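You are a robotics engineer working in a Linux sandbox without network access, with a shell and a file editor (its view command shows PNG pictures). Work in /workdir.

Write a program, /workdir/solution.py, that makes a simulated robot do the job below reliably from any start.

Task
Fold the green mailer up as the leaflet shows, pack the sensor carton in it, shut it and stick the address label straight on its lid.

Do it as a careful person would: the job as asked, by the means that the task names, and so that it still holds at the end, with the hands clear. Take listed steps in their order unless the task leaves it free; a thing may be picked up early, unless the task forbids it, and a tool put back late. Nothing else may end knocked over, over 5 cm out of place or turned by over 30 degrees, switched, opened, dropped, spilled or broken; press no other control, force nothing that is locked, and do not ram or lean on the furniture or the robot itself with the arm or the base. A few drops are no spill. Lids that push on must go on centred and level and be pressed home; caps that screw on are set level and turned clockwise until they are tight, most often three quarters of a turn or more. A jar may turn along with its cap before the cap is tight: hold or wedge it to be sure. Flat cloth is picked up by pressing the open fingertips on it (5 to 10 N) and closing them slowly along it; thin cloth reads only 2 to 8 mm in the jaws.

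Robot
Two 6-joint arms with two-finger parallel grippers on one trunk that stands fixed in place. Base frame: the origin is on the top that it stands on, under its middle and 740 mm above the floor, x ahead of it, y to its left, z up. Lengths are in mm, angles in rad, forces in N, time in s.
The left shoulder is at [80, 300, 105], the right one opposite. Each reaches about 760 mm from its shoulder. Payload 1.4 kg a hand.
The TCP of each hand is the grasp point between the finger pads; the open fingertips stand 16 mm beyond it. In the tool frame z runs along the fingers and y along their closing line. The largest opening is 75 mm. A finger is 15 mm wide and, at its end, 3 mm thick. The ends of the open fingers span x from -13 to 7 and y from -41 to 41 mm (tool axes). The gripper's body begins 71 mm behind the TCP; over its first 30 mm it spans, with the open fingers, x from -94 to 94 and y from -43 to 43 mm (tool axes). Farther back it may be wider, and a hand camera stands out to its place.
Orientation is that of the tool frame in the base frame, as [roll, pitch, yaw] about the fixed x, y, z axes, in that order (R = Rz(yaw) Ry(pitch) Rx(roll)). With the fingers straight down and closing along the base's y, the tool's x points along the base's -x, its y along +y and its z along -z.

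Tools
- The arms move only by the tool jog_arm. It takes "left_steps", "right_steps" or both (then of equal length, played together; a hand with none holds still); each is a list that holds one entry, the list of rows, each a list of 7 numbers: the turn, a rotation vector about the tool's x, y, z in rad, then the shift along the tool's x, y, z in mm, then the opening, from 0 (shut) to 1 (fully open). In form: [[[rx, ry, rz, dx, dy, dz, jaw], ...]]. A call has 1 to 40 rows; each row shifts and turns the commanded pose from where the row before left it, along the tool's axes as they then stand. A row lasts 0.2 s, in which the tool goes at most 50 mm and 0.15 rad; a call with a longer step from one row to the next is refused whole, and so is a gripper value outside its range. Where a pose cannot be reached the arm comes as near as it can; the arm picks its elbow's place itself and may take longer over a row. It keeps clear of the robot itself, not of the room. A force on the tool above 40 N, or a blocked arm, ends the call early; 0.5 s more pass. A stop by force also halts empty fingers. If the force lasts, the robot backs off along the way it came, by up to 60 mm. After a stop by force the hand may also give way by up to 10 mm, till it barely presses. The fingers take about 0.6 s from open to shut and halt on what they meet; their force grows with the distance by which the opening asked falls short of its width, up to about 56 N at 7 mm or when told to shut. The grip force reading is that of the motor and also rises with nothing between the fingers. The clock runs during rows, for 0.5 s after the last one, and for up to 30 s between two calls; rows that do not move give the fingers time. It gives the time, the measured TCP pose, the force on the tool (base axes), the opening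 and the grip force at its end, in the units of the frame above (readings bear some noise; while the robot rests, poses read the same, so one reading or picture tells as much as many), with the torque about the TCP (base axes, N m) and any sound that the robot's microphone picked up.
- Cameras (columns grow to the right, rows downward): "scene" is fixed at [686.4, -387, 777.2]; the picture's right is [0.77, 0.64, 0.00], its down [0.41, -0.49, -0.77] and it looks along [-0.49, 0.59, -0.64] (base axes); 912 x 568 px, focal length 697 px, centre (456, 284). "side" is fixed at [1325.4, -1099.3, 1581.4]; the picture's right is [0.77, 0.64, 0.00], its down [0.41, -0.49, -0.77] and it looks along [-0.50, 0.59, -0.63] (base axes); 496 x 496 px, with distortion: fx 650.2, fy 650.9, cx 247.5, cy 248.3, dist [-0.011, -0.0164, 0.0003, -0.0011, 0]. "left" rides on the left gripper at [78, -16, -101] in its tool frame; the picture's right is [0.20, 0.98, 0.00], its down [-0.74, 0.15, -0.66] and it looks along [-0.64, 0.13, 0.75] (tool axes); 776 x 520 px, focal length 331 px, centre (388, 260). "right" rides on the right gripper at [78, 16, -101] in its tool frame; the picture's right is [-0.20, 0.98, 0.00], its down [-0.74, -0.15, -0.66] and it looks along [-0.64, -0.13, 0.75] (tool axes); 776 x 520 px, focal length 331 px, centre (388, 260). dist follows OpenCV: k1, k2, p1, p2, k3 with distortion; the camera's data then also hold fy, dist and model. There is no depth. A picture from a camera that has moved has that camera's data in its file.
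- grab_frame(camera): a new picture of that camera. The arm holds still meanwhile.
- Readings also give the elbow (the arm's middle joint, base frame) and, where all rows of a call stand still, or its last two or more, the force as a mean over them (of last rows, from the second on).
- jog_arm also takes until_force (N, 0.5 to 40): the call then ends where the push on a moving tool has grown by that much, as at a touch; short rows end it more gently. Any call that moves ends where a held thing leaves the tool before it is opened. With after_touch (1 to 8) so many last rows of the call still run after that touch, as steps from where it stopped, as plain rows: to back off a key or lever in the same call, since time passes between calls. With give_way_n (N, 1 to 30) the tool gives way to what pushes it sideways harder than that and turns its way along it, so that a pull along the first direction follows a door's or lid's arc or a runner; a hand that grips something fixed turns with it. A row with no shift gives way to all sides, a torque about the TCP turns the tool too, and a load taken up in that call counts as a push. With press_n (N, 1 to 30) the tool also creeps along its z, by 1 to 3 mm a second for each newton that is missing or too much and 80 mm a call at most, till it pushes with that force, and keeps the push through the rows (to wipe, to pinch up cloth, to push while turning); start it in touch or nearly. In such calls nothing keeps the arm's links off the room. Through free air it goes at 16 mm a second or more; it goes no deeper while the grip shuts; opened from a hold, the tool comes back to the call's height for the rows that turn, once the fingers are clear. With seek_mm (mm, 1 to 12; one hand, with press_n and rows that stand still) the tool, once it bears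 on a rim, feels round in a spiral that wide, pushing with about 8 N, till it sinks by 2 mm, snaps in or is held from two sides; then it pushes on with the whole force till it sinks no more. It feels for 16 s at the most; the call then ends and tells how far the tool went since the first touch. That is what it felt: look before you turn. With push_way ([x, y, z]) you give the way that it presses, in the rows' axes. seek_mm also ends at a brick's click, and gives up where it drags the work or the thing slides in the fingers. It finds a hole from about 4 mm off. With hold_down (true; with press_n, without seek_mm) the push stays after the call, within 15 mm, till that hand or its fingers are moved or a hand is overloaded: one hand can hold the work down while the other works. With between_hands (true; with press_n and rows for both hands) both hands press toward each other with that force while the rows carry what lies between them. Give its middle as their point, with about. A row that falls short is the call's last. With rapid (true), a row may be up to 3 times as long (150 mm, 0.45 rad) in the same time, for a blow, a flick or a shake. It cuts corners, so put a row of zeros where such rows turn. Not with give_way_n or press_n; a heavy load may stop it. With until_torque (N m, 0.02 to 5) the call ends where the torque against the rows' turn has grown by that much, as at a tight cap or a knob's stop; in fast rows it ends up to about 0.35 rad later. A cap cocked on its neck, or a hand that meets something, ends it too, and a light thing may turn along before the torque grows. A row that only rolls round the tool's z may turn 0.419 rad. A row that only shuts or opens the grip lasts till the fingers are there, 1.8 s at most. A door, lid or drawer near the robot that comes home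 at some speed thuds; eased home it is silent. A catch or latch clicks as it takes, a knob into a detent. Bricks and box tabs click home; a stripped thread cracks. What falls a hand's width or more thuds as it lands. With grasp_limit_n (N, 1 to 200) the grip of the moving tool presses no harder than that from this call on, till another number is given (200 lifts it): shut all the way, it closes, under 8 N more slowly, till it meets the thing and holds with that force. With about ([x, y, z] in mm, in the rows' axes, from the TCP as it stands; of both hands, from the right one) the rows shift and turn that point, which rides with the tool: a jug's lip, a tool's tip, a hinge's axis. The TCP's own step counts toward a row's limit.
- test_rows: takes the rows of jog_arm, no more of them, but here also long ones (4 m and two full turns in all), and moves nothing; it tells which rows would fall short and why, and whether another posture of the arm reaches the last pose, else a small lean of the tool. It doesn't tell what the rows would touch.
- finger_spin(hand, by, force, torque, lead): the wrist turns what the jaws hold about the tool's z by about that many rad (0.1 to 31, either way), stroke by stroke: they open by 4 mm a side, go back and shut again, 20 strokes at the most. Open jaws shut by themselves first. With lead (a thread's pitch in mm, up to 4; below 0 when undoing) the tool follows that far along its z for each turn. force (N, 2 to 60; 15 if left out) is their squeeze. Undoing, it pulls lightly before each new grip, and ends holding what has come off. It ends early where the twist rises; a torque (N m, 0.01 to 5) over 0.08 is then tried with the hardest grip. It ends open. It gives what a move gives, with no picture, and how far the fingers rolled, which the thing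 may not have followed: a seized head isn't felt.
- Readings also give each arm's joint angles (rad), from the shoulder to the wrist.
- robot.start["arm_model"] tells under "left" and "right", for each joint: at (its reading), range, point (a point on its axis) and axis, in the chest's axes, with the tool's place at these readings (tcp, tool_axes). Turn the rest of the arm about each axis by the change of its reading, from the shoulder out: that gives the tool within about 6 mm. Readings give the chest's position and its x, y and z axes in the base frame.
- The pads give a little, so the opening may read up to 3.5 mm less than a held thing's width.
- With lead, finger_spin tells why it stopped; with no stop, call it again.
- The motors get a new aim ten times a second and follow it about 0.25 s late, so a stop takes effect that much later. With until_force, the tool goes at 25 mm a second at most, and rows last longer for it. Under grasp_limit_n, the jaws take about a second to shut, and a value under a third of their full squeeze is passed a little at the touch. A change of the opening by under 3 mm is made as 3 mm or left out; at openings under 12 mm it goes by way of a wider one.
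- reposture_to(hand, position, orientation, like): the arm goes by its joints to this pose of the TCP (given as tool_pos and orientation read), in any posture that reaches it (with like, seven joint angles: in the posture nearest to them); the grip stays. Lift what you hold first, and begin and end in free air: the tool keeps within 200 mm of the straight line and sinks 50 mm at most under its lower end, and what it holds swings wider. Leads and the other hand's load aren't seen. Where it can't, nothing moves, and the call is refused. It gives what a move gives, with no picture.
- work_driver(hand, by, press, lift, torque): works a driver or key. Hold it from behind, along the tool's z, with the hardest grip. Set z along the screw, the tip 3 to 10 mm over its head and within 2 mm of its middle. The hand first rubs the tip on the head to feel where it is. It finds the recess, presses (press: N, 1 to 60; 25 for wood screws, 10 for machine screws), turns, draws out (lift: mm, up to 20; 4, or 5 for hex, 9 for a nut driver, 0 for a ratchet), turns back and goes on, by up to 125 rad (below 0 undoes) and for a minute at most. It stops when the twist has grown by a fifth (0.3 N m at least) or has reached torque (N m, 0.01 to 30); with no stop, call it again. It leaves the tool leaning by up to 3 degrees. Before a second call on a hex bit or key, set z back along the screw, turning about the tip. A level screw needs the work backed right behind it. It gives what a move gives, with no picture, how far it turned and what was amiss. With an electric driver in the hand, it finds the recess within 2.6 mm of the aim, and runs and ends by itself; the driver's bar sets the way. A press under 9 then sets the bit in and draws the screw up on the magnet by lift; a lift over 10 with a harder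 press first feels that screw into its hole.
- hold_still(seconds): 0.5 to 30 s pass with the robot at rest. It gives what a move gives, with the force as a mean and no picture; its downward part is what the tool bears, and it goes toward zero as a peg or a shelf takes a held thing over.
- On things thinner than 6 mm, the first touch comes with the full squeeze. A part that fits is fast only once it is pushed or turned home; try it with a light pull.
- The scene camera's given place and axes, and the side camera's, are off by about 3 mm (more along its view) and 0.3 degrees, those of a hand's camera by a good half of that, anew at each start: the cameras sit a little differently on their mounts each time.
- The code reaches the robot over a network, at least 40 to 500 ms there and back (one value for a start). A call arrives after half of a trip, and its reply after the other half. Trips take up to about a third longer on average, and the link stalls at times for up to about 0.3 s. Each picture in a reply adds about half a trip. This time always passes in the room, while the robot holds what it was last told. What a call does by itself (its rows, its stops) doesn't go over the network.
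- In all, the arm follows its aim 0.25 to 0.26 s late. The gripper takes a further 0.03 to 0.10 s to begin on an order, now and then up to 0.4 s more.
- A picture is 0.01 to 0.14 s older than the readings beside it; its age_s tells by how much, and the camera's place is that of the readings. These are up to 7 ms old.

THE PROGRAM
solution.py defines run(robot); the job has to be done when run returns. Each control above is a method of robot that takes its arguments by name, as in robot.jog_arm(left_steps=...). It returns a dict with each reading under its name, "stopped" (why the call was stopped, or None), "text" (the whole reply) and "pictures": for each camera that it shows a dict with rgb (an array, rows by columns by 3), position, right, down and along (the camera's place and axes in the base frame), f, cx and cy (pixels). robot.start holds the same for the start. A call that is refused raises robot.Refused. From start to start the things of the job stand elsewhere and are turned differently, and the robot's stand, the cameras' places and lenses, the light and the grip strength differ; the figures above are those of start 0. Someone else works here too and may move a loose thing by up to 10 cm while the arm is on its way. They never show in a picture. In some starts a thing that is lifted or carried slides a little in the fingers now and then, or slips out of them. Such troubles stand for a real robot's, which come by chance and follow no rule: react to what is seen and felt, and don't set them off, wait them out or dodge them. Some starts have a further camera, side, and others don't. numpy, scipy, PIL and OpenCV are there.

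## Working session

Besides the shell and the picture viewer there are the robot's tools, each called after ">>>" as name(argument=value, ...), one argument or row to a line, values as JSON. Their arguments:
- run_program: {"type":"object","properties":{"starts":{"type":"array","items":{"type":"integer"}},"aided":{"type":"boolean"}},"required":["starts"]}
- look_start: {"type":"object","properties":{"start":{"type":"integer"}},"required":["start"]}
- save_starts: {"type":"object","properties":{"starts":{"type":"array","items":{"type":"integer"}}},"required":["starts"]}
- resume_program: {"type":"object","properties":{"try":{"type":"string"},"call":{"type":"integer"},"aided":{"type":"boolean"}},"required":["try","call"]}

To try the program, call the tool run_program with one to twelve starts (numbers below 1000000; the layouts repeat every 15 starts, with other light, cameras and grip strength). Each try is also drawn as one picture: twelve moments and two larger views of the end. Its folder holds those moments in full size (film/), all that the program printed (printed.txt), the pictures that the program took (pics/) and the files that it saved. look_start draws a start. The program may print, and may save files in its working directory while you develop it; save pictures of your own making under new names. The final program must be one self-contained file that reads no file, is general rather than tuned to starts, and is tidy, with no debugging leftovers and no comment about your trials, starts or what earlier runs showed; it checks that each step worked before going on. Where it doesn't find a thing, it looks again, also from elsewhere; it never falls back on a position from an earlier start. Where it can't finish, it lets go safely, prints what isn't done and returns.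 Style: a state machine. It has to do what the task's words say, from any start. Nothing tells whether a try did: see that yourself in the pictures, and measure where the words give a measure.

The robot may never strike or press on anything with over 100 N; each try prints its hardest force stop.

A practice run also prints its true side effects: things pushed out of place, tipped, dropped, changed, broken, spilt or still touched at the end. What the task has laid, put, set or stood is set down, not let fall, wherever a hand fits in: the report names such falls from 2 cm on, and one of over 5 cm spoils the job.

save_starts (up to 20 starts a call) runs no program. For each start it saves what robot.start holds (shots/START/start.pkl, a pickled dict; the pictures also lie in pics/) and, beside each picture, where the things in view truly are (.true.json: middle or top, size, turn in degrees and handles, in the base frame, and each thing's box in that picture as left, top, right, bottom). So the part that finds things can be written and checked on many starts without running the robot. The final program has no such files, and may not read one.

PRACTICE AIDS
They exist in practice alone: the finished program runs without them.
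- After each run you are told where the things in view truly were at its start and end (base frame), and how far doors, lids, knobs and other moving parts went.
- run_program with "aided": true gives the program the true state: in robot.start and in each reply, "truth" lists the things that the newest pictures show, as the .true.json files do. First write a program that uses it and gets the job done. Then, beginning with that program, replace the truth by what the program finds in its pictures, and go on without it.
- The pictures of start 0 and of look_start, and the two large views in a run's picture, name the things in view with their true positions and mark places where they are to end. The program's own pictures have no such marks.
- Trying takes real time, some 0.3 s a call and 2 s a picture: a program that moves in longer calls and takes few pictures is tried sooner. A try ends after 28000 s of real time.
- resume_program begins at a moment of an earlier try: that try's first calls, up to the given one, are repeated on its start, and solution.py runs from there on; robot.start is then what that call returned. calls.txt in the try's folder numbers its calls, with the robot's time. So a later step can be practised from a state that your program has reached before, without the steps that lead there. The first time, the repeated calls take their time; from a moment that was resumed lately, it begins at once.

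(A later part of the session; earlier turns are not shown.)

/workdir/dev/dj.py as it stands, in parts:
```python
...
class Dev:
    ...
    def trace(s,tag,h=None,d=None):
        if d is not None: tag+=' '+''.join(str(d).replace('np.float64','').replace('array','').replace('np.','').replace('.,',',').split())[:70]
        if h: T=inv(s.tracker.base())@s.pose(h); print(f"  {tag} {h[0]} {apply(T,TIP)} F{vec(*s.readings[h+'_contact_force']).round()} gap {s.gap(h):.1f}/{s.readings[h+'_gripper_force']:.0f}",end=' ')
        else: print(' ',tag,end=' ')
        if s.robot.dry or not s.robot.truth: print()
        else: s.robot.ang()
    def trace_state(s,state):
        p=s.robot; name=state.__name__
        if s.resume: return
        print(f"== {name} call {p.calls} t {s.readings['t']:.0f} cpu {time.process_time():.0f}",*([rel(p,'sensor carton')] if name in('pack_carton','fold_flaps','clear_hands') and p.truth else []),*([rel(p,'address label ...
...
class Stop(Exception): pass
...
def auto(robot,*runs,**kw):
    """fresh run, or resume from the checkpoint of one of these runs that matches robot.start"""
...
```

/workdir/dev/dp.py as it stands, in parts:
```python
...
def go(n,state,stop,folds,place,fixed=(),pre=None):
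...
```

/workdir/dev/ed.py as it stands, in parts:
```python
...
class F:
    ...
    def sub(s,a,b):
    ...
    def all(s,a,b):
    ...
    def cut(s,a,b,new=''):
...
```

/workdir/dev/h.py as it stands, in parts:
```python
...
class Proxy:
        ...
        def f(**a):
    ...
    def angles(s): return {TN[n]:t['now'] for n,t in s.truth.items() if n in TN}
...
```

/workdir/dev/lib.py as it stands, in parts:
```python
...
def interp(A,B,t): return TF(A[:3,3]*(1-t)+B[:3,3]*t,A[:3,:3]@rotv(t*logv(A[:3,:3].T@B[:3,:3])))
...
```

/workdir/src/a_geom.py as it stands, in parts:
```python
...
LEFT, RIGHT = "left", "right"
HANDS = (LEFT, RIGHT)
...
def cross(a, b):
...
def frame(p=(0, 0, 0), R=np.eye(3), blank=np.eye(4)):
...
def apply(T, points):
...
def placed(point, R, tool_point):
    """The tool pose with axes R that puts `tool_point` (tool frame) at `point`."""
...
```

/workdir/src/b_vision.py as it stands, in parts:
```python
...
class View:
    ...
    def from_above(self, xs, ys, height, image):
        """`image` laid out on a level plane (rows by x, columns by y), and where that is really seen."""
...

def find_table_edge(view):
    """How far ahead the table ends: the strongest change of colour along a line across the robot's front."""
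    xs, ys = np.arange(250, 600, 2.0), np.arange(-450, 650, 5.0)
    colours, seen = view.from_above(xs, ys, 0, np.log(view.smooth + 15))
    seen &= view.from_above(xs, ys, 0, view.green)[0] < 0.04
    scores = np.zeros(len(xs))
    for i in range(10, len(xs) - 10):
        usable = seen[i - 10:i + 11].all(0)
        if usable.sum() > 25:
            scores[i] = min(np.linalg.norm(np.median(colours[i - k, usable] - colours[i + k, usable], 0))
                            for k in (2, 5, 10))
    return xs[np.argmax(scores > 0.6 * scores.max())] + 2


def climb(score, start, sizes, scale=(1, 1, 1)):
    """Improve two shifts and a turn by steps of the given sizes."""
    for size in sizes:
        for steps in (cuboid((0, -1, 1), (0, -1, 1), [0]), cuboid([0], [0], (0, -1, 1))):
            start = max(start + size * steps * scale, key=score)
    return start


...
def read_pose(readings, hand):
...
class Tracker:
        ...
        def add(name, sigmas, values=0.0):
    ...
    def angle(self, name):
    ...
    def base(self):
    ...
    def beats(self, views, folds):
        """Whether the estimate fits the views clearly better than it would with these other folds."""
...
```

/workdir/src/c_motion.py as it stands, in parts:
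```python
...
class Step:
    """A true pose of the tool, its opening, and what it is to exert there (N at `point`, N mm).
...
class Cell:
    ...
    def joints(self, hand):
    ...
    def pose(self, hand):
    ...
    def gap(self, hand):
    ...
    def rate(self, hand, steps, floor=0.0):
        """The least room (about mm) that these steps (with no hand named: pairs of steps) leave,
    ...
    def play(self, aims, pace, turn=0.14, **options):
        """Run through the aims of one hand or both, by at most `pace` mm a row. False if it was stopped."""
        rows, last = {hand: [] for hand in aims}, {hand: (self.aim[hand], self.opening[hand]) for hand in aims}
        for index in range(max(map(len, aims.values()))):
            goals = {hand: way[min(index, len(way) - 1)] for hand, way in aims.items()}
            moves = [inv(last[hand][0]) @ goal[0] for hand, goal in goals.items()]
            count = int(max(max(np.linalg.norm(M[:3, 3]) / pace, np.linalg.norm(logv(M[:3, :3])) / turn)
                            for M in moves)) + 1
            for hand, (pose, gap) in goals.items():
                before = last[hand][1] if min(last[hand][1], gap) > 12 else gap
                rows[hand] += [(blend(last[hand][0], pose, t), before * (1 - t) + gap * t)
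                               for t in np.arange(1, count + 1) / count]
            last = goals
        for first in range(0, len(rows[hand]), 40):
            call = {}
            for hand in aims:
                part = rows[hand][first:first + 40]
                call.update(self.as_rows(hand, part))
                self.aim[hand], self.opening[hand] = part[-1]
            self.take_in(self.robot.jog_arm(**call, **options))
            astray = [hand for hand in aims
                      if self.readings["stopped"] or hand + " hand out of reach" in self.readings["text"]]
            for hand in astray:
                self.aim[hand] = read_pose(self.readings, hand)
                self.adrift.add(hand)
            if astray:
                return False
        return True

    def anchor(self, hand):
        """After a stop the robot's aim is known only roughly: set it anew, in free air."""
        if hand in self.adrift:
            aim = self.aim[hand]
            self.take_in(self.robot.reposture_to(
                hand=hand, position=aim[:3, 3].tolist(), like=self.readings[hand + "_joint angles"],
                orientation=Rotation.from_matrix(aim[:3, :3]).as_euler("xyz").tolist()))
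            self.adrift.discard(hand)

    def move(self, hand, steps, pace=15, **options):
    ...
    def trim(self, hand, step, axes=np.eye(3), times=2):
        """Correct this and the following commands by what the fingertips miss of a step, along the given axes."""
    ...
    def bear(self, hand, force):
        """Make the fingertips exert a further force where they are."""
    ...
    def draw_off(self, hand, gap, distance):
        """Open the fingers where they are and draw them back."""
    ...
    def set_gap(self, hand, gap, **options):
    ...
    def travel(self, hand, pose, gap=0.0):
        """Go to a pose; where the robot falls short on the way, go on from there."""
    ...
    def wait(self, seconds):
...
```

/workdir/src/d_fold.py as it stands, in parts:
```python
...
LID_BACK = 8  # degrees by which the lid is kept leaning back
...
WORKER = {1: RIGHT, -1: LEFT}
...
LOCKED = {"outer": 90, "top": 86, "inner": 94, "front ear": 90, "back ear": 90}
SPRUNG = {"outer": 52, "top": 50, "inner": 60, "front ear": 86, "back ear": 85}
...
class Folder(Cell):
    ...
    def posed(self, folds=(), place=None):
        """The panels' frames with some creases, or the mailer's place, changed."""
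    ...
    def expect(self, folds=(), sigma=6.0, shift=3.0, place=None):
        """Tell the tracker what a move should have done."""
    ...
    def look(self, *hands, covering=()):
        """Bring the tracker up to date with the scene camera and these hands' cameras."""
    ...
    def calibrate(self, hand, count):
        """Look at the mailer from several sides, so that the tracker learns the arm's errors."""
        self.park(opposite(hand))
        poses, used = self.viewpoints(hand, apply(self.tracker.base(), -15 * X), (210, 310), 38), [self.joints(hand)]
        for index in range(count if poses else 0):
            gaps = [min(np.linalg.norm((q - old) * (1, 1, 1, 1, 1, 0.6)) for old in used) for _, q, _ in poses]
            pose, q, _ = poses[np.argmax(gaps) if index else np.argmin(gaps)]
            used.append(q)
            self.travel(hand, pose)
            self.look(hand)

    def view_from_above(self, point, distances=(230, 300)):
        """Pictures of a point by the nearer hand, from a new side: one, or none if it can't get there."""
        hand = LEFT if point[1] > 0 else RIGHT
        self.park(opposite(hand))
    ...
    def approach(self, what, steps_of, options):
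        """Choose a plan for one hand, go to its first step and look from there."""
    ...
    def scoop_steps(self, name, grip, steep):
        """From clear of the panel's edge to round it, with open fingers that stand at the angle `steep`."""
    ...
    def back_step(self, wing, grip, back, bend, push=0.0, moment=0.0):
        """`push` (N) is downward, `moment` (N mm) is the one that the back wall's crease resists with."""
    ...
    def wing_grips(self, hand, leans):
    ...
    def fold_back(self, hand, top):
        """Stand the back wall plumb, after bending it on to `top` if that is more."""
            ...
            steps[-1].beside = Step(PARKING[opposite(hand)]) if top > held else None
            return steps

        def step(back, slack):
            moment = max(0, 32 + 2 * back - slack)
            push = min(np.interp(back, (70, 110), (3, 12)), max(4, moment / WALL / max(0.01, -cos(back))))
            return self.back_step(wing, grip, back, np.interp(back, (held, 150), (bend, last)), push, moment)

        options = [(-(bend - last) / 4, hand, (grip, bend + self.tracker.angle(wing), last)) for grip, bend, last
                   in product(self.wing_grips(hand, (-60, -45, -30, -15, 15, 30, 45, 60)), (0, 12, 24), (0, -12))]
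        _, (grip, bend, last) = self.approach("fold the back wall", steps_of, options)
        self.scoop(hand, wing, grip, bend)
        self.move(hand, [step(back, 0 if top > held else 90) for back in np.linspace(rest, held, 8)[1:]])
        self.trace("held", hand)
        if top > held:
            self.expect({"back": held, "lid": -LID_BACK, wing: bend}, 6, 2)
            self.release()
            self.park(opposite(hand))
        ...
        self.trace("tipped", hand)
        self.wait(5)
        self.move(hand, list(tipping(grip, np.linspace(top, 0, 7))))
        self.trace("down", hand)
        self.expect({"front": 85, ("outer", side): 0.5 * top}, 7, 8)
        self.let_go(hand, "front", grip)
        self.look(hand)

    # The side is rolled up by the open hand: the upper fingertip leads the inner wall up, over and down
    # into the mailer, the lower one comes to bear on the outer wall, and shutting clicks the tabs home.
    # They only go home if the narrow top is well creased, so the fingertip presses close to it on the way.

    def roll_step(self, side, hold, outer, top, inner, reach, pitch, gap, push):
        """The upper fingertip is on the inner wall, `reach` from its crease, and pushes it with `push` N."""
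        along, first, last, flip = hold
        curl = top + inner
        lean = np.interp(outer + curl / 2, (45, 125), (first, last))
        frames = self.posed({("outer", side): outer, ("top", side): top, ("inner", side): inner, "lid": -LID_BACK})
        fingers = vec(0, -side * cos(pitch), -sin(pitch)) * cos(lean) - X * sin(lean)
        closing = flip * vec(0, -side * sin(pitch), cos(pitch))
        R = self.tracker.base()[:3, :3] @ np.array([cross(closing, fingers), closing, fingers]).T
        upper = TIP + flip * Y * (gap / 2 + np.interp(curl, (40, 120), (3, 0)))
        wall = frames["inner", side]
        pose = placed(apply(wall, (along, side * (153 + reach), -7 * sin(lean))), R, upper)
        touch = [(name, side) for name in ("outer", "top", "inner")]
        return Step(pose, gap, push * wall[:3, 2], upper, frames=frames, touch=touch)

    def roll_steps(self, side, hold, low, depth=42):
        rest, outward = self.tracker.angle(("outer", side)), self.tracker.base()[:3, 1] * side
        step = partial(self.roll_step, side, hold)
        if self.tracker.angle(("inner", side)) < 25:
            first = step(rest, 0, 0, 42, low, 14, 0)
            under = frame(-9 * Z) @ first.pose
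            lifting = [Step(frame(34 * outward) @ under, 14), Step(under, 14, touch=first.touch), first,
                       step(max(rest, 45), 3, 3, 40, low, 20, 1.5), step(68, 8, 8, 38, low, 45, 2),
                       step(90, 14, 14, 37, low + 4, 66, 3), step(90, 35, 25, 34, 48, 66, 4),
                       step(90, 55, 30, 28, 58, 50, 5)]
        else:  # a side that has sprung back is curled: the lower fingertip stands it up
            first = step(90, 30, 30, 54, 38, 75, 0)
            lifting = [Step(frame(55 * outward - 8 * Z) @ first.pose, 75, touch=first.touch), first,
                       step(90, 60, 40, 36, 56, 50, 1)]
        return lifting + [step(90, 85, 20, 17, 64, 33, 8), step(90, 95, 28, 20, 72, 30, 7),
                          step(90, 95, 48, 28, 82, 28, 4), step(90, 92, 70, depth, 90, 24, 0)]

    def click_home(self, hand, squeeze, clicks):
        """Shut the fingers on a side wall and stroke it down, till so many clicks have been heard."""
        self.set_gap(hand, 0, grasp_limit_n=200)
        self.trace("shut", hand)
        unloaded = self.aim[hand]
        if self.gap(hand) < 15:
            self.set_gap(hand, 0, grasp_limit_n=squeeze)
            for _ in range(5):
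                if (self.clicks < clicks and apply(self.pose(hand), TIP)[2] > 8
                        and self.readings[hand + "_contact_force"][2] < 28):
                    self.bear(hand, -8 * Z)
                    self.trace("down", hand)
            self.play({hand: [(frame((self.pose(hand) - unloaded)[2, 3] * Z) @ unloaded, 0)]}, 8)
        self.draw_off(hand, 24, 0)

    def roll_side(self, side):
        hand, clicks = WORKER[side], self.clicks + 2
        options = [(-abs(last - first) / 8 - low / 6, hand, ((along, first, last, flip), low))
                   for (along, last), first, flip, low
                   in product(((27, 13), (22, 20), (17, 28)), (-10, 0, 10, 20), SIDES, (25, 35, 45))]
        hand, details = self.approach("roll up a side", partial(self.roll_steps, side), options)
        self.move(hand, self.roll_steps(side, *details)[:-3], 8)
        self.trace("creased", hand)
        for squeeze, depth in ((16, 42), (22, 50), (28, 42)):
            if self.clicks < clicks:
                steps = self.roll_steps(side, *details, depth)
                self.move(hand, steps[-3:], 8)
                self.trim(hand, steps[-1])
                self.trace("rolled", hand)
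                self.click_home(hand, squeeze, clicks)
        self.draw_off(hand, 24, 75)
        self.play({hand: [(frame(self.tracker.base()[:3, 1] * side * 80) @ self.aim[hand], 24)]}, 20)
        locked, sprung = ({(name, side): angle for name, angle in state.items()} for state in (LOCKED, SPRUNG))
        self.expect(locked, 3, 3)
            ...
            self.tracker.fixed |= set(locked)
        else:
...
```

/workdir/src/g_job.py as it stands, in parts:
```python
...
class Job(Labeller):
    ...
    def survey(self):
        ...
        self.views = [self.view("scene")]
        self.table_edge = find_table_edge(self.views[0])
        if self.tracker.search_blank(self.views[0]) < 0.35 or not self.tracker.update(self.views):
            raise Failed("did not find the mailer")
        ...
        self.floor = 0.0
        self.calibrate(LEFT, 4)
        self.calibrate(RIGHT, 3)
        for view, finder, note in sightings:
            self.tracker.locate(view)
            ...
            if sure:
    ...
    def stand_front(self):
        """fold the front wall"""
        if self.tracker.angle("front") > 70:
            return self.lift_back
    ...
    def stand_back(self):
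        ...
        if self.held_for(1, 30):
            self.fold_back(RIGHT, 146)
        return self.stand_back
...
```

```bash
cd /workdir/dev; export OMP_NUM_THREADS=1; cat > /tmp/e1.py <<'E'
from ed import *
with F('b_vision.py') as f:
    s=open('/workdir/src/b_vision.py').read()
    old=s[s.index('def find_table_edge'):s.index('def climb')]
    f.sub(old,'''def find_table_edge(views):
    """How far ahead the table ends: where all views show a change of colour along a line across the robot's front."""
    xs, ys = np.arange(250, 600, 2.0), np.arange(-450, 650, 5.0)
    scores = np.zeros(len(xs))
    for view in views:
        colours, seen = view.from_above(xs, ys, 0, np.log(view.smooth + 15))
        seen &= view.from_above(xs, ys, 0, view.green)[0] < 0.04
        for i in range(10, len(xs) - 10):
            usable = seen[i - 10:i + 11].all(0)
            if usable.sum() > 15:
                scores[i] += min(np.linalg.norm(np.median(colours[i - k, usable] - colours[i + k, usable], 0))
                                 for k in (2, 5, 10))
    return xs[scores.argmax()]


''')
with F('d_fold.py') as f:
    f.sub('''        """Look at the mailer from several sides, so that the tracker learns the arm's errors."""''','''        """Look at the mailer from several sides, so that the tracker learns the arm's errors. Gives the views."""''')
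    f.sub('''[self.joints(hand)]
        for index in range(count if poses else 0):''','''[self.joints(hand)]
        views = []
        for index in range(count if poses else 0):''')
    f.sub('''            self.travel(hand, pose)
            self.look(hand)

    def view_from''','''            self.travel(hand, pose)
            self.look(hand)
            views.append(self.views[0])
        return views

    def view_from''')
with F('g_job.py') as f:
    f.sub('''        self.table_edge = find_table_edge(self.views[0])
''','')
    f.sub('''        self.calibrate(LEFT, 4)
        self.calibrate(RIGHT, 3)
''','''        views = self.calibrate(LEFT, 4) + self.calibrate(RIGHT, 3) + self.views[-1:]
        self.table_edge = find_table_edge(map(self.tracker.prepare, views))
''')
with F('c_motion.py') as f:
    f.sub('''            astray = [hand for hand in aims
                      if self.readings["stopped"] or hand + " hand out of reach" in self.readings["text"]]
            for hand in astray:
                self.aim[hand] = read_pose(self.readings, hand)
                self.adrift.add(hand)
            if astray:
                return False
''','''            astray = {hand: self.aim[hand] for hand in HANDS
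                      if self.readings["stopped"] or hand + " hand out of reach" in self.readings["text"]}
            for hand, meant in astray.items():
                self.aim[hand] = read_pose(self.readings, hand)
                self.adrift.add(hand)
            for hand in set(astray) & set(self.holding) - set(aims):  # a stop slackens the holding hand too
                self.play({hand: [(astray[hand], self.opening[hand])]}, 10)
            if astray:
                return False
''')
    f.sub('''        if hand in self.adrift:
            aim = self.aim[hand]
''','''        aim = self.aim[hand]
        if hand in self.adrift or np.linalg.norm((aim - read_pose(self.readings, hand))[:3, 3]) > 22:
''')
    f.sub("for hand, meant in astray.items():","for hand in astray:")
E
python3 /tmp/e1.py; cat ed.py; grep -n "^==" ../runs/061_start110/trace.txt | sed -n 20,40p | tr '\n' ' '; cat ../runs/06*/trace.txt | grep -A2 "TEXT.*stopped" | grep -v "^--" | cut -c1-150 | sed 's/  */ /g' | grep -B1 -A1 "blocked; " | head -24
```

```text
"""edit helpers"""
class F:
    def __init__(s,n): s.n='/workdir/src/'+n; s.s=open(s.n).read()
    def __enter__(s): return s
    def __exit__(s,t,*a):
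        if t is None: open(s.n,'w').write(s.s)
    def sub(s,a,b):
        assert s.s.count(a)==1,(s.s.count(a),a); s.s=s.s.replace(a,b)
    def all(s,a,b):
        assert a in s.s,a; s.s=s.s.replace(a,b)
    def cut(s,a,b,new=''):
        i=s.s.index(a); j=s.s.index(b,i+1) if b else len(s.s); s.s=s.s[:i]+new+s.s[j:]
118:== fold_ears call 226 t 553 cpu 70 124:== fold_ears call 238 t 585 cpu 74 130:== fold_ears call 252 t 617 cpu 76 136:== fold_ears call 264 t 643 cpu 79 142:== fold_ears call 276 t 672 cpu 83 143:== lock_sides call 276 t 672 cpu 83 151:== lock_sides call 294 t 720 cpu 86 157:== lock_sides call 305 t 751 cpu 89 165:== lock_sides call 321 t 777 cpu 92 188:== lock_sides call 366 t 859 cpu 99 213:== lock_sides call 411 t 935 cpu 103 230:== lock_sides call 450 t 1001 cpu 110 254:== lock_sides call 496 t 1087 cpu 114 270:== lock_sides call 533 t 1152 cpu 122 288:== lock_sides call 573 t 1224 cpu 132 304:== lock_sides call 609 t 1300 cpu 139 320:== lock_sides call 645 t 1364 cpu 144 336:== lock_sides call 681 t 1426 cpu 150 352:== lock_sides call 717 t 1487 cpu 154 369:== lock_sides call 753 t 1553 cpu 160 390:== lock_sides call 796 t 1626 cpu 165  shut l [ 26.8 -84.2 22. ] F[2. 2. 0.] gap 8.7/59 FR=89 fe+=87 BA=89 be+=81 LI=-3 | [ 332. -52. -180.] 0 c570
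 TEXT 136 stopped in row 20 (right hand): the arm was blocked; the commanded pose is now the measured one []
 held r [-19. 103.1 119.8] F[ 1. 0. -0.] gap 2.2/58 FR=91 BA=101 w+=13 LI=5 | [ 290. 131. -180.] 1 c136
--
 down r [19.3 84.3 17.5] F[ 0. 1. 10.] gap 9.2/16 | [ 289. 103. -180.] 0 c367
 TEXT 133 stopped in row 20 (right hand): the arm was blocked; the commanded pose is now the measured one []
 held r [-17.8 103.2 118.3] F[ 1. -0. 0.] gap 2.0/50 FR=91 BA=101 LI=5 w+=14 | [ 276. 152. -180.] 1 c133
--
 look 130 r 94/304 4s err [-30.8 83.7 42.2] fe++63 FR+7 BA+6 o-+13 be-+3 i--10 t-+32 BAD
 TEXT 141 stopped in row 19 (right hand): the arm was blocked; the commanded pose is now the measured one []
 held r [-23. 106. 120.7] F[0. 0. 0.] gap 2.2/58 FR=91 BA=100 w+=7 LI=5 | [ 287. 137. -180.] 1 c141
--
 shut l [ 25.5 -80.8 6.4] F[-0. 2. 0.] gap 8.6/58 FR=87 fe+=84 BA=85 be+=81 LI=-3 | [351. -55. 178.] 0 c525
 TEXT 129 stopped in row 19 (right hand): the arm was blocked; the commanded pose is now the measured one []
 held r [-20.1 102.8 121. ] F[ 1. -1. -0.] gap 2.0/58 FR=92 BA=100 w+=14 LI=6 | [ 331. 80. -180.] 2 c129
--
 swung l [66.8 -1.3 14.7] F[ 0. 1. 19.] gap 52.4/12 FR=59 | [308. 250. 14.] 0 c44
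 TEXT 144 stopped in row 20 (right hand): the arm was blocked; the commanded pose is now the measured one []
 held r [-18.9 103.8 115.5] F[-1. -0. 1.] gap 2.3/50 FR=92 fe-=-16 BA=101 w+=13 LI=5 | [ 282. 142. -180.] 1 c144
 TEXT 148 None ['left hand out of reach, approached as far as the arm can: row 3 (row 3: joint 4 at its end (1 is at the shoulder); short by 19.0 mm 
 TEXT 153 stopped in row 1 (right hand): the arm was blocked; the commanded pose is now the measured one []
 trimmed r [ 33.4 101.2 84.1] F[-0. -0. 2.] gap 2.3/50 FR=82 fe-=-16 BA=134 w+=-6 LI=4 | [ 279. 145. -179.] 0 c154Traceback (most recent call last):
  File "/tmp/e1.py", line 1, in <module>
    from ed import *
ModuleNotFoundError: No module named 'ed'
```

```bash
cd /workdir/dev; export OMP_NUM_THREADS=1; PYTHONPATH=. python3 /tmp/e1.py; sed -i 's/self.fold_back(RIGHT, 146)/self.fold_back(RIGHT, 158)/' ../src/g_job.py; cat > t71.py <<'E'
from dp import *
for n,place in ((0,(-62,80,-180)),(2,(-62,135,-180))):
    o=go(n,'stand_back','fold_ears',{'front':82,'back':38,('wing',1):9},place)
    print(*[l[:200] for l in o.split('\n') if 'fold the back' in l or ':j' in l][:6],sep='\n')
E
time python3 t71.py
```

```text
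0 (-62, 80, -180) takeM12 < to fold the back wall: found no room to fold the back wall.>
     r (((-180,103),15,1),(9.0),-12) 11:j4 . . -7:j2
     r (((-180,103),15,1),(21.0),-12) . . 4:j2 -7:j2
     r (((-180,103),15,1),(33.0),-12) . . -2:j2 -7:j2
     r (((-180,103),30,1),(33.0),-12) 8:j3 8:j3 12:j2 -7:j2
Trying again to fold the back wall: found no room to fold the back wall.
2 (-62, 135, -180) takeM8 < to fold the back wall: found no room to fold the back wall.>
     r (((-180,103),30,1),(9.0),-12) . . . -1:j2
     r (((-180,103),30,1),(21.0),-12) . . . -1:j2
     r (((-180,103),30,1),(33.0),-12) . . . -1:j2
     r (((-180,103),15,1),(9.0),-12) . . 11:j2 -5:j2
Trying again to fold the back wall: found no room to fold the back wall.
real	0m8.148s
user	0m8.012s
sys	0m0.093s
```

```bash
cd /workdir/dev; export OMP_NUM_THREADS=1; cat > t71.py <<'E'
from dp import *
def pre(s):
    print('X',file=sys.stderr)
    h=RIGHT; wing=WINGS[h]; b0=s.tracker['base'].copy()
    for top in (152,158,164):
      for y in (80,110,140,170):
        s.tracker['base'][1]=y; out=[]
        for last in (-12,-24,-36):
            best=(-99,0)
            for grip in s.wing_grips(h,(-15,0,15,22,30,45,60)):
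                steps=[*s.scoop_steps(wing,grip,9),s.back_step(wing,grip,112,9),s.back_step(wing,grip,top,last)]
                steps[-1].beside=Step(PARKING[LEFT])
                r=s.rate(h,steps,-20); best=max(best,(round(r),grip[1]))
            out.append(best)
        print(top,y,out,file=sys.stderr)
    raise Stop()
for n,place in ((0,(-62,80,-180)),(2,(-62,135,-180))):
    go(n,'stand_back','fold_ears',{'front':82,'back':38,('wing',1):9},place,pre=pre)
E
time python3 t71.py 2>&1 | sed 's/np.int64//g'
```

```text
X
0 (-62, 80, -180) <ing again to None: cannot convert float infinity to integer.>
X
2 (-62, 135, -180) <ing again to None: cannot convert float infinity to integer.>
real	0m0.966s
user	0m0.707s
sys	0m0.150s
```

```bash
cd /workdir/dev; export OMP_NUM_THREADS=1; sed -i 's/(round(r),grip\[1\])/(round(max(r,-99)),grip[1])/; s/best=(-99,0)/best=(-99,0)/' t71.py; time python3 t71.py 2>&1 | sed 's/np.int64//g'
```

```text
X
152 80 [(1, 0), (11, 15), (6, 15)]
152 110 [(1, 22), (12, 15), (12, 15)]
152 140 [(5, 22), (16, 22), (16, 22)]
152 170 [(10, 22), (16, 22), (16, 22)]
158 80 [(-2, 0), (6, 15), (7, 15)]
158 110 [(0, 0), (9, 15), (12, 15)]
158 140 [(1, 22), (12, 22), (16, 22)]
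158 170 [(6, 22), (16, 22), (16, 22)]
164 80 [(-5, 0), (1, 0), (7, 15)]
164 110 [(-3, 0), (3, 15), (12, 15)]
164 140 [(0, 0), (7, 15), (16, 22)]
164 170 [(2, 22), (11, 22), (16, 22)]
0 (-62, 80, -180) <Trying again to None: .>
X
152 80 [(-8, 30), (3, 15), (9, 22)]
152 110 [(-3, 30), (6, 22), (11, 22)]
152 140 [(1, 30), (10, 30), (15, 22)]
152 170 [(7, 30), (17, 30), (17, 30)]
158 80 [(-13, 30), (-3, 22), (9, 22)]
158 110 [(-8, 30), (2, 30), (11, 22)]
158 140 [(-3, 30), (6, 30), (15, 22)]
158 170 [(3, 30), (12, 30), (17, 30)]
164 80 [(-17, 0), (-6, 0), (3, 22)]
164 110 [(-13, 30), (-3, 0), (7, 22)]
164 140 [(-7, 30), (2, 30), (12, 22)]
164 170 [(0, 30), (8, 30), (17, 30)]
2 (-62, 135, -180) <Trying again to None: .>
real	0m3.980s
user	0m3.874s
sys	0m0.088s
```

```bash
cd /workdir/dev; export OMP_NUM_THREADS=1; cat > /tmp/e1.py <<'E'
from ed import *
with F('d_fold.py') as f:
    f.sub('np.interp(back, (held, 150), (bend, last))','np.interp(back, (held, 160), (bend, last))')
    f.sub('''in product(self.wing_grips(hand, (-60, -45, -30, -15, 15, 30, 45, 60)), (0, 12, 24), (0, -12))]''','''in product(self.wing_grips(hand, (-60, -45, -30, -15, 15, 22, 30, 45, 60)), (0, 12, 24), (0, -24, -36))]''')
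    f.sub("options = [(-(bend - last) / 4, hand, (grip, bend + self","options = [(-(bend - last) / 6, hand, (grip, bend + self")
with F('g_job.py') as f:
    f.sub('self.fold_back(RIGHT, 158)','self.fold_back(RIGHT, 160)')
    f.sub('if self.tracker.angle("front") > 70:','if self.tracker.angle("front") > 76:')
E
PYTHONPATH=. python3 /tmp/e1.py
cat > x1.py <<'E'
from dj import *
class X(J):
    def pr(s,tag,h,side):
        A=s.robot.angles(); T=inv(s.tracker.base())@s.pose(h)
        print(f"  {tag} {apply(T,TIP)} Fz {s.readings[h+'_contact_force'][2]:.0f} gap {s.gap(h):.1f}/{s.readings[h+'_gripper_force']:.0f}",*[f'{k}={A[n]:.1f}' for k,n in (('o',('outer',side)),('t',('top',side)),('i',('inner',side)),('BA','back'),('FR','front'))],'clicks',s.clicks,flush=True)
    def old_steps(s,side,hold,low):
        rest=s.tracker.angle(('outer',side))
        stages=[(rest,0,42,low,14,0),(max(rest,45),3,40,low,20,1.5),(68,8,38,low,45,2),(90,14,37,low+4,66,3),(90,30,36,48,66,4),(90,45,36,58,56,4),(90,60,34,70,42,3),(90,72,33,82,30,1.5),(90,82,34,90,26,0)]
        steps=[s.roll_step(side,hold,o,c,c,*r) for o,c,*r in stages]
        under=frame(-9*Z)@steps[0].pose
        return [Step(frame(s.tracker.base()[:3,1]*side*34)@under,14),Step(under,14,touch=steps[0].touch)]+steps
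    def begin_roll(s,side,steps_of):
        hand=WORKER[side]
        options=[(-abs(last-first)/8-low/6,hand,((along,first,last,flip),low)) for (along,last),first,flip,low in product(((27,13),(22,20),(17,28)),(-10,0,10,20),SIDES,(25,35,45))]
        return s.approach('roll up a side',partial(steps_of,side),options)
E
cat > exp.py <<'E'
from x1 import *
class Y(X):
    def roll_side(s,side):
        h,d=s.begin_roll(side,s.old_steps); steps=s.old_steps(side,*d); pr=lambda t:s.pr(t,h,side)
        s.move(h,steps[:5],8); pr('s5')
        for k in range(5,len(steps)): s.move(h,steps[k:k+1],8); pr(f's{k+1}')
        s.trim(h,steps[-1]); pr('rolled')
        s.set_gap(h,0,grasp_limit_n=5); pr('light')
        s.set_gap(h,0); pr('light')
        s.set_gap(h,0,grasp_limit_n=200); s.set_gap(h,0); pr('shut')
        un=s.aim[h]
        for lim in (5,10,16):
            s.set_gap(h,0,grasp_limit_n=lim); s.wait(1); pr(f'lim{lim}')
            for k in range(3):
                s.bear(h,-lim*.5*Z); pr(' down')
            s.play({h:[(un,0)]},8); pr('back')
            if s.clicks: break
        s.draw_off(h,24,0); pr('open')
        raise Stop()
def run(robot): auto(robot,'061_start110',cls=Y)
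E
```

```text
(no output)
```

>>> resume_program(
  try="061_start110",
  call=321,
  aided=true,
)

```text
start 110: the program ran to its end; ended at 826 s after 31 calls; force stops 2, the hardest at 40 N; side effects: post box front is still touched; picture: runs/062_start110/film.png
truly, at the start (base frame, mm): green mailer middle [305.0, 215.0, 2.0], turned 90.0 degrees; sensor carton middle [142.0, -128.0, 16.0], turned 90.0 degrees; green mailer inside top [301.0, 215.0, 3.0], turned 90.0 degrees; address label middle [141.0, 542.0, 75.0], turned 90.0 degrees; green mailer right front ear middle [389.0, 325.0, 2.0], turned to -0.0 degrees (shut 90.0, open 0.0); green mailer front wall middle [390.0, 215.0, 2.0], turned to -0.0 degrees (shut 90.0, open 0.0); green mailer right outer wall middle [305.0, 333.0, 2.0], turned to -0.0 degrees (shut 90.0, open 0.0); green mailer right wall top middle [305.0, 365.0, 2.0], turned to 0.0 degrees (shut 90.0, open 0.0); green mailer right inner wall middle [305.0, 397.0, 2.0], turned to 0.0 degrees (shut 90.0, open 0.0); green mailer right back ear middle [221.0, 325.0, 2.0], turned to 0.0 degrees (shut 90.0, open 0.0); green mailer left front ear middle [389.0, 105.0, 2.0], turned to -0.0 degrees (shut 90.0, open 0.0); green mailer back wall middle [219.0, 215.0, 2.0], turned to -0.0 degrees (shut 90.0, open 0.0); green mailer left outer wall middle [305.0, 98.0, 2.0], turned to -0.0 degrees (shut 90.0, open 0.0); green mailer left wall top middle [305.0, 65.0, 2.0], turned to 0.0 degrees (shut 90.0, open 0.0); green mailer left back ear middle [221.0, 105.0, 2.0], turned to 0.0 degrees (shut 90.0, open 0.0); green mailer right lid wing middle [134.0, 313.0, 2.0], turned to 0.0 degrees (shut 90.0, open 0.0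)
truly, at the end (base frame, mm): green mailer middle [340.0, -51.0, 2.0], turned -90.0 degrees; sensor carton middle [142.0, -128.0, 16.0], turned 90.0 degrees; green mailer inside top [344.0, -51.0, 4.0], turned -90.0 degrees; address label middle [141.0, 542.0, 75.0], turned 90.0 degrees; green mailer left front ear middle [308.0, 34.0, 30.0], turned to 89.5 degrees (shut 90.0, open 0.0); green mailer left outer wall middle [340.0, 37.0, 32.0], turned to 89.6 degrees (shut 90.0, open 0.0); green mailer left inner wall middle [340.0, 30.0, 33.0], turned to 99.2 degrees (shut 90.0, open 0.0); green mailer left wall top middle [340.0, 34.0, 61.0], turned to 80.0 degrees (shut 90.0, open 0.0); green mailer right front ear middle [307.0, -138.0, 30.0], turned to 85.9 degrees (shut 90.0, open 0.0); green mailer front wall middle [282.0, -51.0, 30.0], turned to 88.0 degrees (shut 90.0, open 0.0); green mailer left back ear middle [373.0, 34.0, 32.0], turned to 89.5 degrees (shut 90.0, open 0.0); green mailer right back ear middle [372.0, -139.0, 32.0], turned to 84.1 degrees (shut 90.0, open 0.0); green mailer right outer wall middle [340.0, -169.0, 2.0], turned to 0.2 degrees (shut 90.0, open 0.0); green mailer back wall middle [397.0, -51.0, 32.0], turned to 87.6 degrees (shut 90.0, open 0.0); green mailer right wall top middle [339.0, -201.0, 3.0], turned to 0.0 degrees (shut 90.0, open 0.0); green mailer left lid wing middle [400.0, 47.0, 117.0], turned to 1.4 degrees (shut 90.0, open 0.0)
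truly, parts that move: green mailer right front ear turns from 90 (shut) to 0 (open) degrees: -0 at the start, -6.7 to 162.1 on the way, 85.9 at the end; green mailer front wall turns from 90 (shut) to 0 (open) degrees: -0 at the start, -0 to 139.6 on the way, 88 at the end; green mailer right outer wall turns from 90 (shut) to 0 (open) degrees: -0 at the start, -0 to 1 on the way, 0.2 at the end; green mailer right wall top turns from 90 (shut) to 0 (open) degrees: 0 at the start, -0.1 to 0.1 on the way, 0 at the end; green mailer right inner wall turns from 90 (shut) to 0 (open) degrees: 0 at the start, -0.1 to 0 on the way, -0.1 at the end; green mailer right back ear turns from 90 (shut) to 0 (open) degrees: 0 at the start, -7.3 to 152.3 on the way, 84.1 at the end; green mailer left front ear turns from 90 (shut) to 0 (open) degrees: -0 at the start, -6.7 to 159.6 on the way, 89.5 at the end; green mailer back wall turns from 90 (shut) to 0 (open) degrees: -0 at the start, -0.3 to 139.7 on the way, 87.6 at the end
resumes 061_start110 321 0.007
```

```bash
cd /workdir/runs; cat $(ls -d 062*)/trace.txt | cut -c1-150 | sed 's/  */ /g'
```

```text
== lock_sides call 321 t 778 cpu 1
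 look 0 l 266/286 2s err [ 0.9 -1.4 -0.7] i-+3
 roll up a side ((22,20,20,-1),35) l [ 20.1 -228.6 25.3] F[0. 1. 0.] gap 13.6/0 fe+=86 FR=87 be+=84 fe-=85 BA=81 o-=25 be-=84 | [ 340. -51. -180.
 s5 [ 23.5 -132.2 77.8] Fz 0 gap 45.5/0 o=71.4 t=4.9 i=3.9 BA=81.1 FR=87.1 clicks 0
 s6 [ 25.6 -96.2 68.7] Fz 0 gap 66.1/0 o=90.5 t=17.0 i=12.3 BA=80.7 FR=87.1 clicks 0
 s7 [ 26.1 -84.2 57.5] Fz 2 gap 66.4/1 o=90.4 t=51.7 i=12.6 BA=80.8 FR=87.1 clicks 0
 s8 [ 25.2 -78.9 47.1] Fz 3 gap 56.3/0 o=90.4 t=62.1 i=37.9 BA=81.4 FR=87.1 clicks 0
 s9 [ 22.6 -76.3 40.6] Fz 2 gap 42.6/1 o=88.3 t=81.1 i=42.5 BA=82.3 FR=87.1 clicks 0
 s10 [ 22.6 -76.4 37.6] Fz 2 gap 29.9/1 o=88.1 t=85.5 i=57.0 BA=83.1 FR=87.1 clicks 0
 s11 [ 22. -77.8 35.3] Fz 2 gap 24.9/1 o=88.5 t=87.7 i=65.1 BA=83.4 FR=87.1 clicks 0
 rolled [ 19.6 -78.5 27.6] Fz 2 gap 24.9/1 o=88.8 t=90.3 i=67.2 BA=84.0 FR=87.0 clicks 0
 light [ 19.6 -80.7 26.2] Fz 3 gap 20.0/9 o=88.9 t=88.2 i=75.9 BA=84.0 FR=87.0 clicks 0
 light [ 19.6 -80.7 26.1] Fz 4 gap 20.0/9 o=88.9 t=88.1 i=76.1 BA=84.0 FR=87.0 clicks 0
 shut [ 20.2 -84.7 26.6] Fz 1 gap 8.4/49 o=89.9 t=70.4 i=109.7 BA=83.2 FR=87.0 clicks 0
 lim5 [ 20. -84.9 26.5] Fz 3 gap 9.0/9 o=89.9 t=70.4 i=109.6 BA=83.2 FR=87.0 clicks 0
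 down [ 20.7 -84.2 26.4] Fz 6 gap 9.0/10 o=89.9 t=70.5 i=109.6 BA=83.2 FR=87.0 clicks 0
 down [ 20.4 -85.2 26.1] Fz 7 gap 9.0/9 o=89.9 t=70.7 i=109.3 BA=83.2 FR=87.0 clicks 0
 down [ 20.9 -84.9 25.4] Fz 8 gap 9.3/6 o=89.7 t=76.3 i=103.9 BA=83.2 FR=87.0 clicks 0
 back [ 19.8 -85.2 25.5] Fz 1 gap 9.3/6 o=89.7 t=77.0 i=103.2 BA=83.2 FR=87.0 clicks 0
 lim10 [ 20.2 -84.8 25.5] Fz 2 gap 9.3/6 o=89.7 t=77.0 i=103.2 BA=83.2 FR=87.0 clicks 0
 down [ 20.2 -85.3 25.1] Fz 7 gap 9.3/6 o=89.7 t=77.2 i=103.1 BA=83.2 FR=87.0 clicks 0
 down [ 21. -85.5 20.5] Fz 7 gap 9.3/7 o=89.7 t=77.8 i=102.5 BA=83.2 FR=87.0 clicks 0
 TEXT 350 None ['heard: click, click']
 down [ 22.8 -85.2 10.2] Fz 8 gap 9.3/7 o=89.7 t=80.5 i=99.8 BA=85.1 FR=87.0 clicks 2
 back [ 22.7 -84.3 10.5] Fz -3 gap 9.3/6 o=89.7 t=80.5 i=99.8 BA=87.5 FR=87.9 clicks 2
 open [ 24. -86.6 11.4] Fz -1 gap 24.4/0 o=89.6 t=80.0 i=99.2 BA=87.6 FR=88.0 clicks 2
```

```bash
cd /workdir/dev; export OMP_NUM_THREADS=1; cat > /tmp/e1.py <<'E'
from ed import *
with F('d_fold.py') as f:
    f.cut('    # The side is rolled up by the open hand',None,'''    # The side is rolled up by the open hand: the upper fingertip leads the inner wall up, over and down
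    # into the mailer, and the lower one comes to bear on the outer wall.

    def roll_step(self, side, hold, outer, curl, reach, pitch, gap, push):
        """The upper fingertip is on the inner wall, `reach` from its crease, and pushes it with `push` N."""
        along, first, last, flip = hold
        lean = np.interp(outer + curl, (45, 125), (first, last))
        frames = self.posed({("outer", side): outer, ("top", side): curl, ("inner", side): curl, "lid": -LID_BACK})
        fingers = vec(0, -side * cos(pitch), -sin(pitch)) * cos(lean) - X * sin(lean)
        closing = flip * vec(0, -side * sin(pitch), cos(pitch))
        R = self.tracker.base()[:3, :3] @ np.array([cross(closing, fingers), closing, fingers]).T
        upper = TIP + flip * Y * (gap / 2 + np.interp(curl, (20, 60), (3, 0)))
        wall = frames["inner", side]
        pose = placed(apply(wall, (along, side * (153 + reach), -7 * sin(lean))), R, upper)
        touch = [(name, side) for name in ("outer", "top", "inner")]
        return Step(pose, gap, push * wall[:3, 2], upper, frames=frames, touch=touch)

    def roll_steps(self, side, hold, low):
        rest, outward = self.tracker.angle(("outer", side)), self.tracker.base()[:3, 1] * side
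        step = partial(self.roll_step, side, hold)
        if self.tracker.angle(("inner", side)) < 25:
            first = step(rest, 0, 42, low, 14, 0)
            under = frame(-9 * Z) @ first.pose
            lifting = [Step(frame(34 * outward) @ under, 14), Step(under, 14, touch=first.touch), first,
                       step(max(rest, 45), 3, 40, low, 20, 1.5), step(68, 8, 38, low, 45, 2),
                       step(90, 14, 37, low + 4, 66, 3), step(90, 30, 36, 48, 66, 4)]
        else:  # a side that has sprung back is curled: the lower fingertip stands it up
            first = step(90, 30, 54, 38, 75, 0)
            lifting = [Step(frame(55 * outward - 8 * Z) @ first.pose, 75, touch=first.touch), first]
        return lifting + [step(90, 45, 34, 58, 56, 4), step(90, 60, 32, 70, 42, 3), step(90, 72, 33, 82, 32, 2),
                          step(90, 80, 45, 90, 29, 0)]

    def click_home(self, hand, clicks):
        """A hard grip takes the tabs across the base to their slots; they sink in only under a light one."""
        self.set_gap(hand, 0, grasp_limit_n=200)
        if self.readings[hand + "_gripper_force"] < 35:
            self.set_gap(hand, 0)
        self.trace("shut", hand)
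        unloaded = self.aim[hand]
        self.set_gap(hand, 0, grasp_limit_n=4)
        self.trace("light", hand)
        for _ in range(6):
            if self.clicks < clicks and self.readings[hand + "_contact_force"][2] < 16:
                self.bear(hand, -5 * Z)
                self.trace("down", hand)
        self.play({hand: [(frame((self.pose(hand) - unloaded)[2, 3] * Z) @ unloaded, 0)]}, 8)
        self.draw_off(hand, 29, 0)

    def roll_side(self, side):
        hand, clicks = WORKER[side], self.clicks + 2
        options = [(-abs(last - first) / 8 - low / 6, hand, ((along, first, last, flip), low))
                   for (along, last), first, flip, low
                   in product(((27, 13), (22, 20), (17, 28)), (-10, 0, 10, 20), SIDES, (25, 35, 45))]
        hand, details = self.approach("roll up a side", partial(self.roll_steps, side), options)
        steps = self.roll_steps(side, *details)
        self.move(hand, steps[:-1], 8)
        for _ in range(3):
            if self.clicks < clicks:
                self.move(hand, steps[-2:], 8)
                self.trim(hand, steps[-1])
                self.wait(4)
                self.trace("rolled", hand)
                self.click_home(hand, clicks)
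        self.draw_off(hand, 24, 75)
        self.play({hand: [(frame(self.tracker.base()[:3, 1] * side * 80) @ self.aim[hand], 24)]}, 20)
        locked, sprung = ({(name, side): angle for name, angle in state.items()} for state in (LOCKED, SPRUNG))
        self.expect(locked, 3, 3)
        if self.clicks >= clicks or self.tracker.beats([self.view(hand), self.view("scene")], sprung):
            self.tracker.fixed |= set(locked)
        else:
            self.expect(sprung, 7, 0)
        self.look(hand)
''')
E
PYTHONPATH=. python3 /tmp/e1.py
python3 - <<'E'
s=open('/workdir/dev/dj.py').read()
s=s.replace("""        if s.robot.dry or not s.robot.truth: print()
""","""        if s.robot.dry or not s.robot.truth: print()
        elif tag in('rolled','shut','light','down') and s.holding and h!=next(iter(s.holding)) and 'front' not in s.tracker.fixed:
            A=s.robot.angles(); k=1 if h==RIGHT else -1
            print(*[f'{n}={A[m]:.1f}' for n,m in (('o',('outer',k)),('t',('top',k)),('i',('inner',k)),('BA','back'))],'c%d'%s.robot.calls)
""")
open('/workdir/dev/dj.py','w').write(s)
E
cat > exp.py <<'E'
from dj import *
def run(robot): auto(robot,'061_start110',stop='pack_carton')
E
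```

```text
(no output)
```

>>> resume_program(
  try="061_start110",
  call=321,
  aided=true,
)

```text
start 110: the program ran to its end; ended at 958 s after 80 calls; force stops 0; side effects: post box front is still touched; picture: runs/063_start110/film.png
truly, at the start (base frame, mm): green mailer middle [305.0, 215.0, 2.0], turned 90.0 degrees; sensor carton middle [142.0, -128.0, 16.0], turned 90.0 degrees; green mailer inside top [301.0, 215.0, 3.0], turned 90.0 degrees; address label middle [141.0, 542.0, 75.0], turned 90.0 degrees; green mailer right front ear middle [389.0, 325.0, 2.0], turned to -0.0 degrees (shut 90.0, open 0.0); green mailer front wall middle [390.0, 215.0, 2.0], turned to -0.0 degrees (shut 90.0, open 0.0); green mailer right outer wall middle [305.0, 333.0, 2.0], turned to -0.0 degrees (shut 90.0, open 0.0); green mailer right wall top middle [305.0, 365.0, 2.0], turned to 0.0 degrees (shut 90.0, open 0.0); green mailer right inner wall middle [305.0, 397.0, 2.0], turned to 0.0 degrees (shut 90.0, open 0.0); green mailer right back ear middle [221.0, 325.0, 2.0], turned to 0.0 degrees (shut 90.0, open 0.0); green mailer left front ear middle [389.0, 105.0, 2.0], turned to -0.0 degrees (shut 90.0, open 0.0); green mailer back wall middle [219.0, 215.0, 2.0], turned to -0.0 degrees (shut 90.0, open 0.0); green mailer left outer wall middle [305.0, 98.0, 2.0], turned to -0.0 degrees (shut 90.0, open 0.0); green mailer left wall top middle [305.0, 65.0, 2.0], turned to 0.0 degrees (shut 90.0, open 0.0); green mailer left back ear middle [221.0, 105.0, 2.0], turned to 0.0 degrees (shut 90.0, open 0.0); green mailer right lid wing middle [134.0, 313.0, 2.0], turned to 0.0 degrees (shut 90.0, open 0.0)
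truly, at the end (base frame, mm): green mailer middle [336.0, 52.0, 3.0], turned -90.0 degrees; sensor carton middle [142.0, -128.0, 16.0], turned 90.0 degrees; green mailer inside top [340.0, 52.0, 4.0], turned -90.0 degrees; address label middle [141.0, 542.0, 75.0], turned 90.0 degrees; green mailer left front ear middle [303.0, 137.0, 30.0], turned to 89.5 degrees (shut 90.0, open 0.0); green mailer front wall middle [279.0, 52.0, 30.0], turned to 89.6 degrees (shut 90.0, open 0.0); green mailer left inner wall middle [335.0, 133.0, 34.0], turned to 99.9 degrees (shut 90.0, open 0.0); green mailer left wall top middle [334.0, 137.0, 62.0], turned to 79.3 degrees (shut 90.0, open 0.0); green mailer left outer wall middle [335.0, 141.0, 32.0], turned to 89.6 degrees (shut 90.0, open 0.0); green mailer right wall top middle [335.0, -33.0, 61.0], turned to 81.1 degrees (shut 90.0, open 0.0); green mailer left back ear middle [367.0, 137.0, 32.0], turned to 89.5 degrees (shut 90.0, open 0.0); green mailer right front ear middle [304.0, -33.0, 30.0], turned to 89.5 degrees (shut 90.0, open 0.0); green mailer right outer wall middle [336.0, -36.0, 32.0], turned to 89.6 degrees (shut 90.0, open 0.0); green mailer right inner wall middle [336.0, -29.0, 33.0], turned to 98.2 degrees (shut 90.0, open 0.0); green mailer right lid wing middle [391.0, -46.0, 118.0], turned to -0.5 degrees (shut 90.0, open 0.0); green mailer right back ear middle [368.0, -33.0, 32.0], turned to 89.5 degrees (shut 90.0, open 0.0)
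truly, parts that move: green mailer right front ear turns from 90 (shut) to 0 (open) degrees: -0 at the start, -0 to 90 on the way, 89.5 at the end; green mailer front wall turns from 90 (shut) to 0 (open) degrees: -0 at the start, -0 to 89.6 on the way, 89.6 at the end; green mailer right outer wall turns from 90 (shut) to 0 (open) degrees: -0 at the start, -0 to 90.4 on the way, 89.6 at the end; green mailer right wall top turns from 90 (shut) to 0 (open) degrees: 0 at the start, 0 to 98.5 on the way, 81.1 at the end; green mailer right inner wall turns from 90 (shut) to 0 (open) degrees: 0 at the start, -0.1 to 112.7 on the way, 98.2 at the end; green mailer right back ear turns from 90 (shut) to 0 (open) degrees: 0 at the start, 0 to 90 on the way, 89.5 at the end; green mailer left front ear turns from 90 (shut) to 0 (open) degrees: -0 at the start, -0 to 90 on the way, 89.5 at the end; green mailer back wall turns from 90 (shut) to 0 (open) degrees: -0 at the start, -0 to 89.1 on the way, 89.1 at the end
resumes 061_start110 321 0.007
```

```bash
cd /workdir/dev; grep -E "^ +(roll|shut|light|down|TEXT)|^==|^Try|^Not" ../runs/063*/trace.txt | cut -c1-150 | sed 's/  */ /g' | head -60
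```

```text
== lock_sides call 321 t 778 cpu 1
 roll up a side ((27,10,13,-1),35) l [ 25.8 -226.5 26.4] F[0. 1. 0.] gap 13.9/0 fe+=86 FR=87 be+=84 fe-=85 BA=81 o-=25 be-=84 | [ 340. -51. -180.
 rolled l [ 24.9 -75.4 15.8] F[ 0. -2. 1.] gap 29.0/0 o=88.6 t=82.0 i=76.4 BA=83.0 c331
 shut l [ 25.5 -84. 15.1] F[1. 0. 2.] gap 8.4/58 o=90.0 t=69.1 i=111.0 BA=83.0 c332
 light l [ 25.5 -84. 15.1] F[1. 1. 2.] gap 9.0/7 o=90.0 t=69.2 i=110.8 BA=83.0 c333
 down l [ 25.8 -84. 14.7] F[ 1. -0. 7.] gap 9.3/8 o=90.0 t=70.0 i=110.0 BA=83.0 c334
 down l [ 26.7 -84.1 8.8] F[0. 0. 6.] gap 9.3/5 o=89.9 t=75.1 i=105.1 BA=83.1 c335
 down l [ 27.1 -84.2 5.7] F[ 0. 2. 11.] gap 9.3/5 o=89.9 t=79.0 i=101.4 BA=83.2 c336
 down l [ 27.4 -84. 5.1] F[-1. 3. 17.] gap 9.3/5 o=89.9 t=79.0 i=101.3 BA=83.3 c337
 rolled l [ 27.1 -78. 19.6] F[-0. 1. 0.] gap 29.3/0 o=89.6 t=77.2 i=101.9 BA=83.2 c342
 shut l [ 27.4 -83.9 19.6] F[-0. 2. 1.] gap 8.7/58 o=90.4 t=77.4 i=103.0 BA=83.3 c343
 light l [ 27.4 -83.7 19.5] F[-1. 1. 0.] gap 9.3/6 o=90.4 t=77.3 i=102.9 BA=83.3 c344
 down l [ 27.2 -84.3 19. ] F[-0. 2. 6.] gap 9.3/7 o=90.4 t=77.3 i=102.9 BA=83.3 c345
 down l [ 27.9 -83.7 17.8] F[-0. 2. 8.] gap 9.3/7 o=90.4 t=77.4 i=102.9 BA=83.3 c346
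 TEXT 347 None ['heard: click, click']
 down l [ 28.9 -84.1 6.6] F[1. 1. 6.] gap 9.6/6 o=90.4 t=81.3 i=99.1 BA=86.7 c347
== lock_sides call 353 t 839 cpu 5
 down r [56.5 54.4 34.5] F[-2. -0. -0.] gap 2.3/46 fe+=85 FR=88 o+=27 be+=84 BA=88 | [ 342. -53. -180.] 1 c367
== lock_sides call 370 t 879 cpu 8
== lock_sides call 382 t 918 cpu 13
 roll up a side ((27,10,13,1),25) r [ 24.1 223.4 30.1] F[ 1. -1. -1.] gap 13.9/0 fe+=85 FR=89 o+=26 be+=84 BA=88 | [ 335. 51. -180.] 1 c387
 rolled r [26.2 77.3 19.9] F[ 0. -1. 2.] gap 28.7/1 o=89.2 t=98.4 i=57.0 BA=88.4 c391
 shut r [26.2 85.5 19.2] F[-1. -3. 4.] gap 8.4/58 o=90.3 t=67.2 i=112.7 BA=88.4 c392
 light r [26.1 85.4 19. ] F[-1. -2. 3.] gap 9.3/7 o=90.4 t=69.9 i=110.1 BA=88.5 c393
 down r [26.2 85.7 17.7] F[ 1. -2. 7.] gap 9.3/8 o=90.4 t=77.9 i=102.4 BA=88.5 c394
 TEXT 395 None ['heard: click, click']
 down r [26.7 85.5 11.6] F[ 1. -2. 7.] gap 9.6/6 o=90.4 t=80.1 i=100.3 BA=88.7 c395
== lock_sides call 401 t 956 cpu 17
== pack_carton call 401 t 956 cpu 17 carton [194. 180. 16.] yaw -90 tilt 0 z [0.0, 32.0]
```

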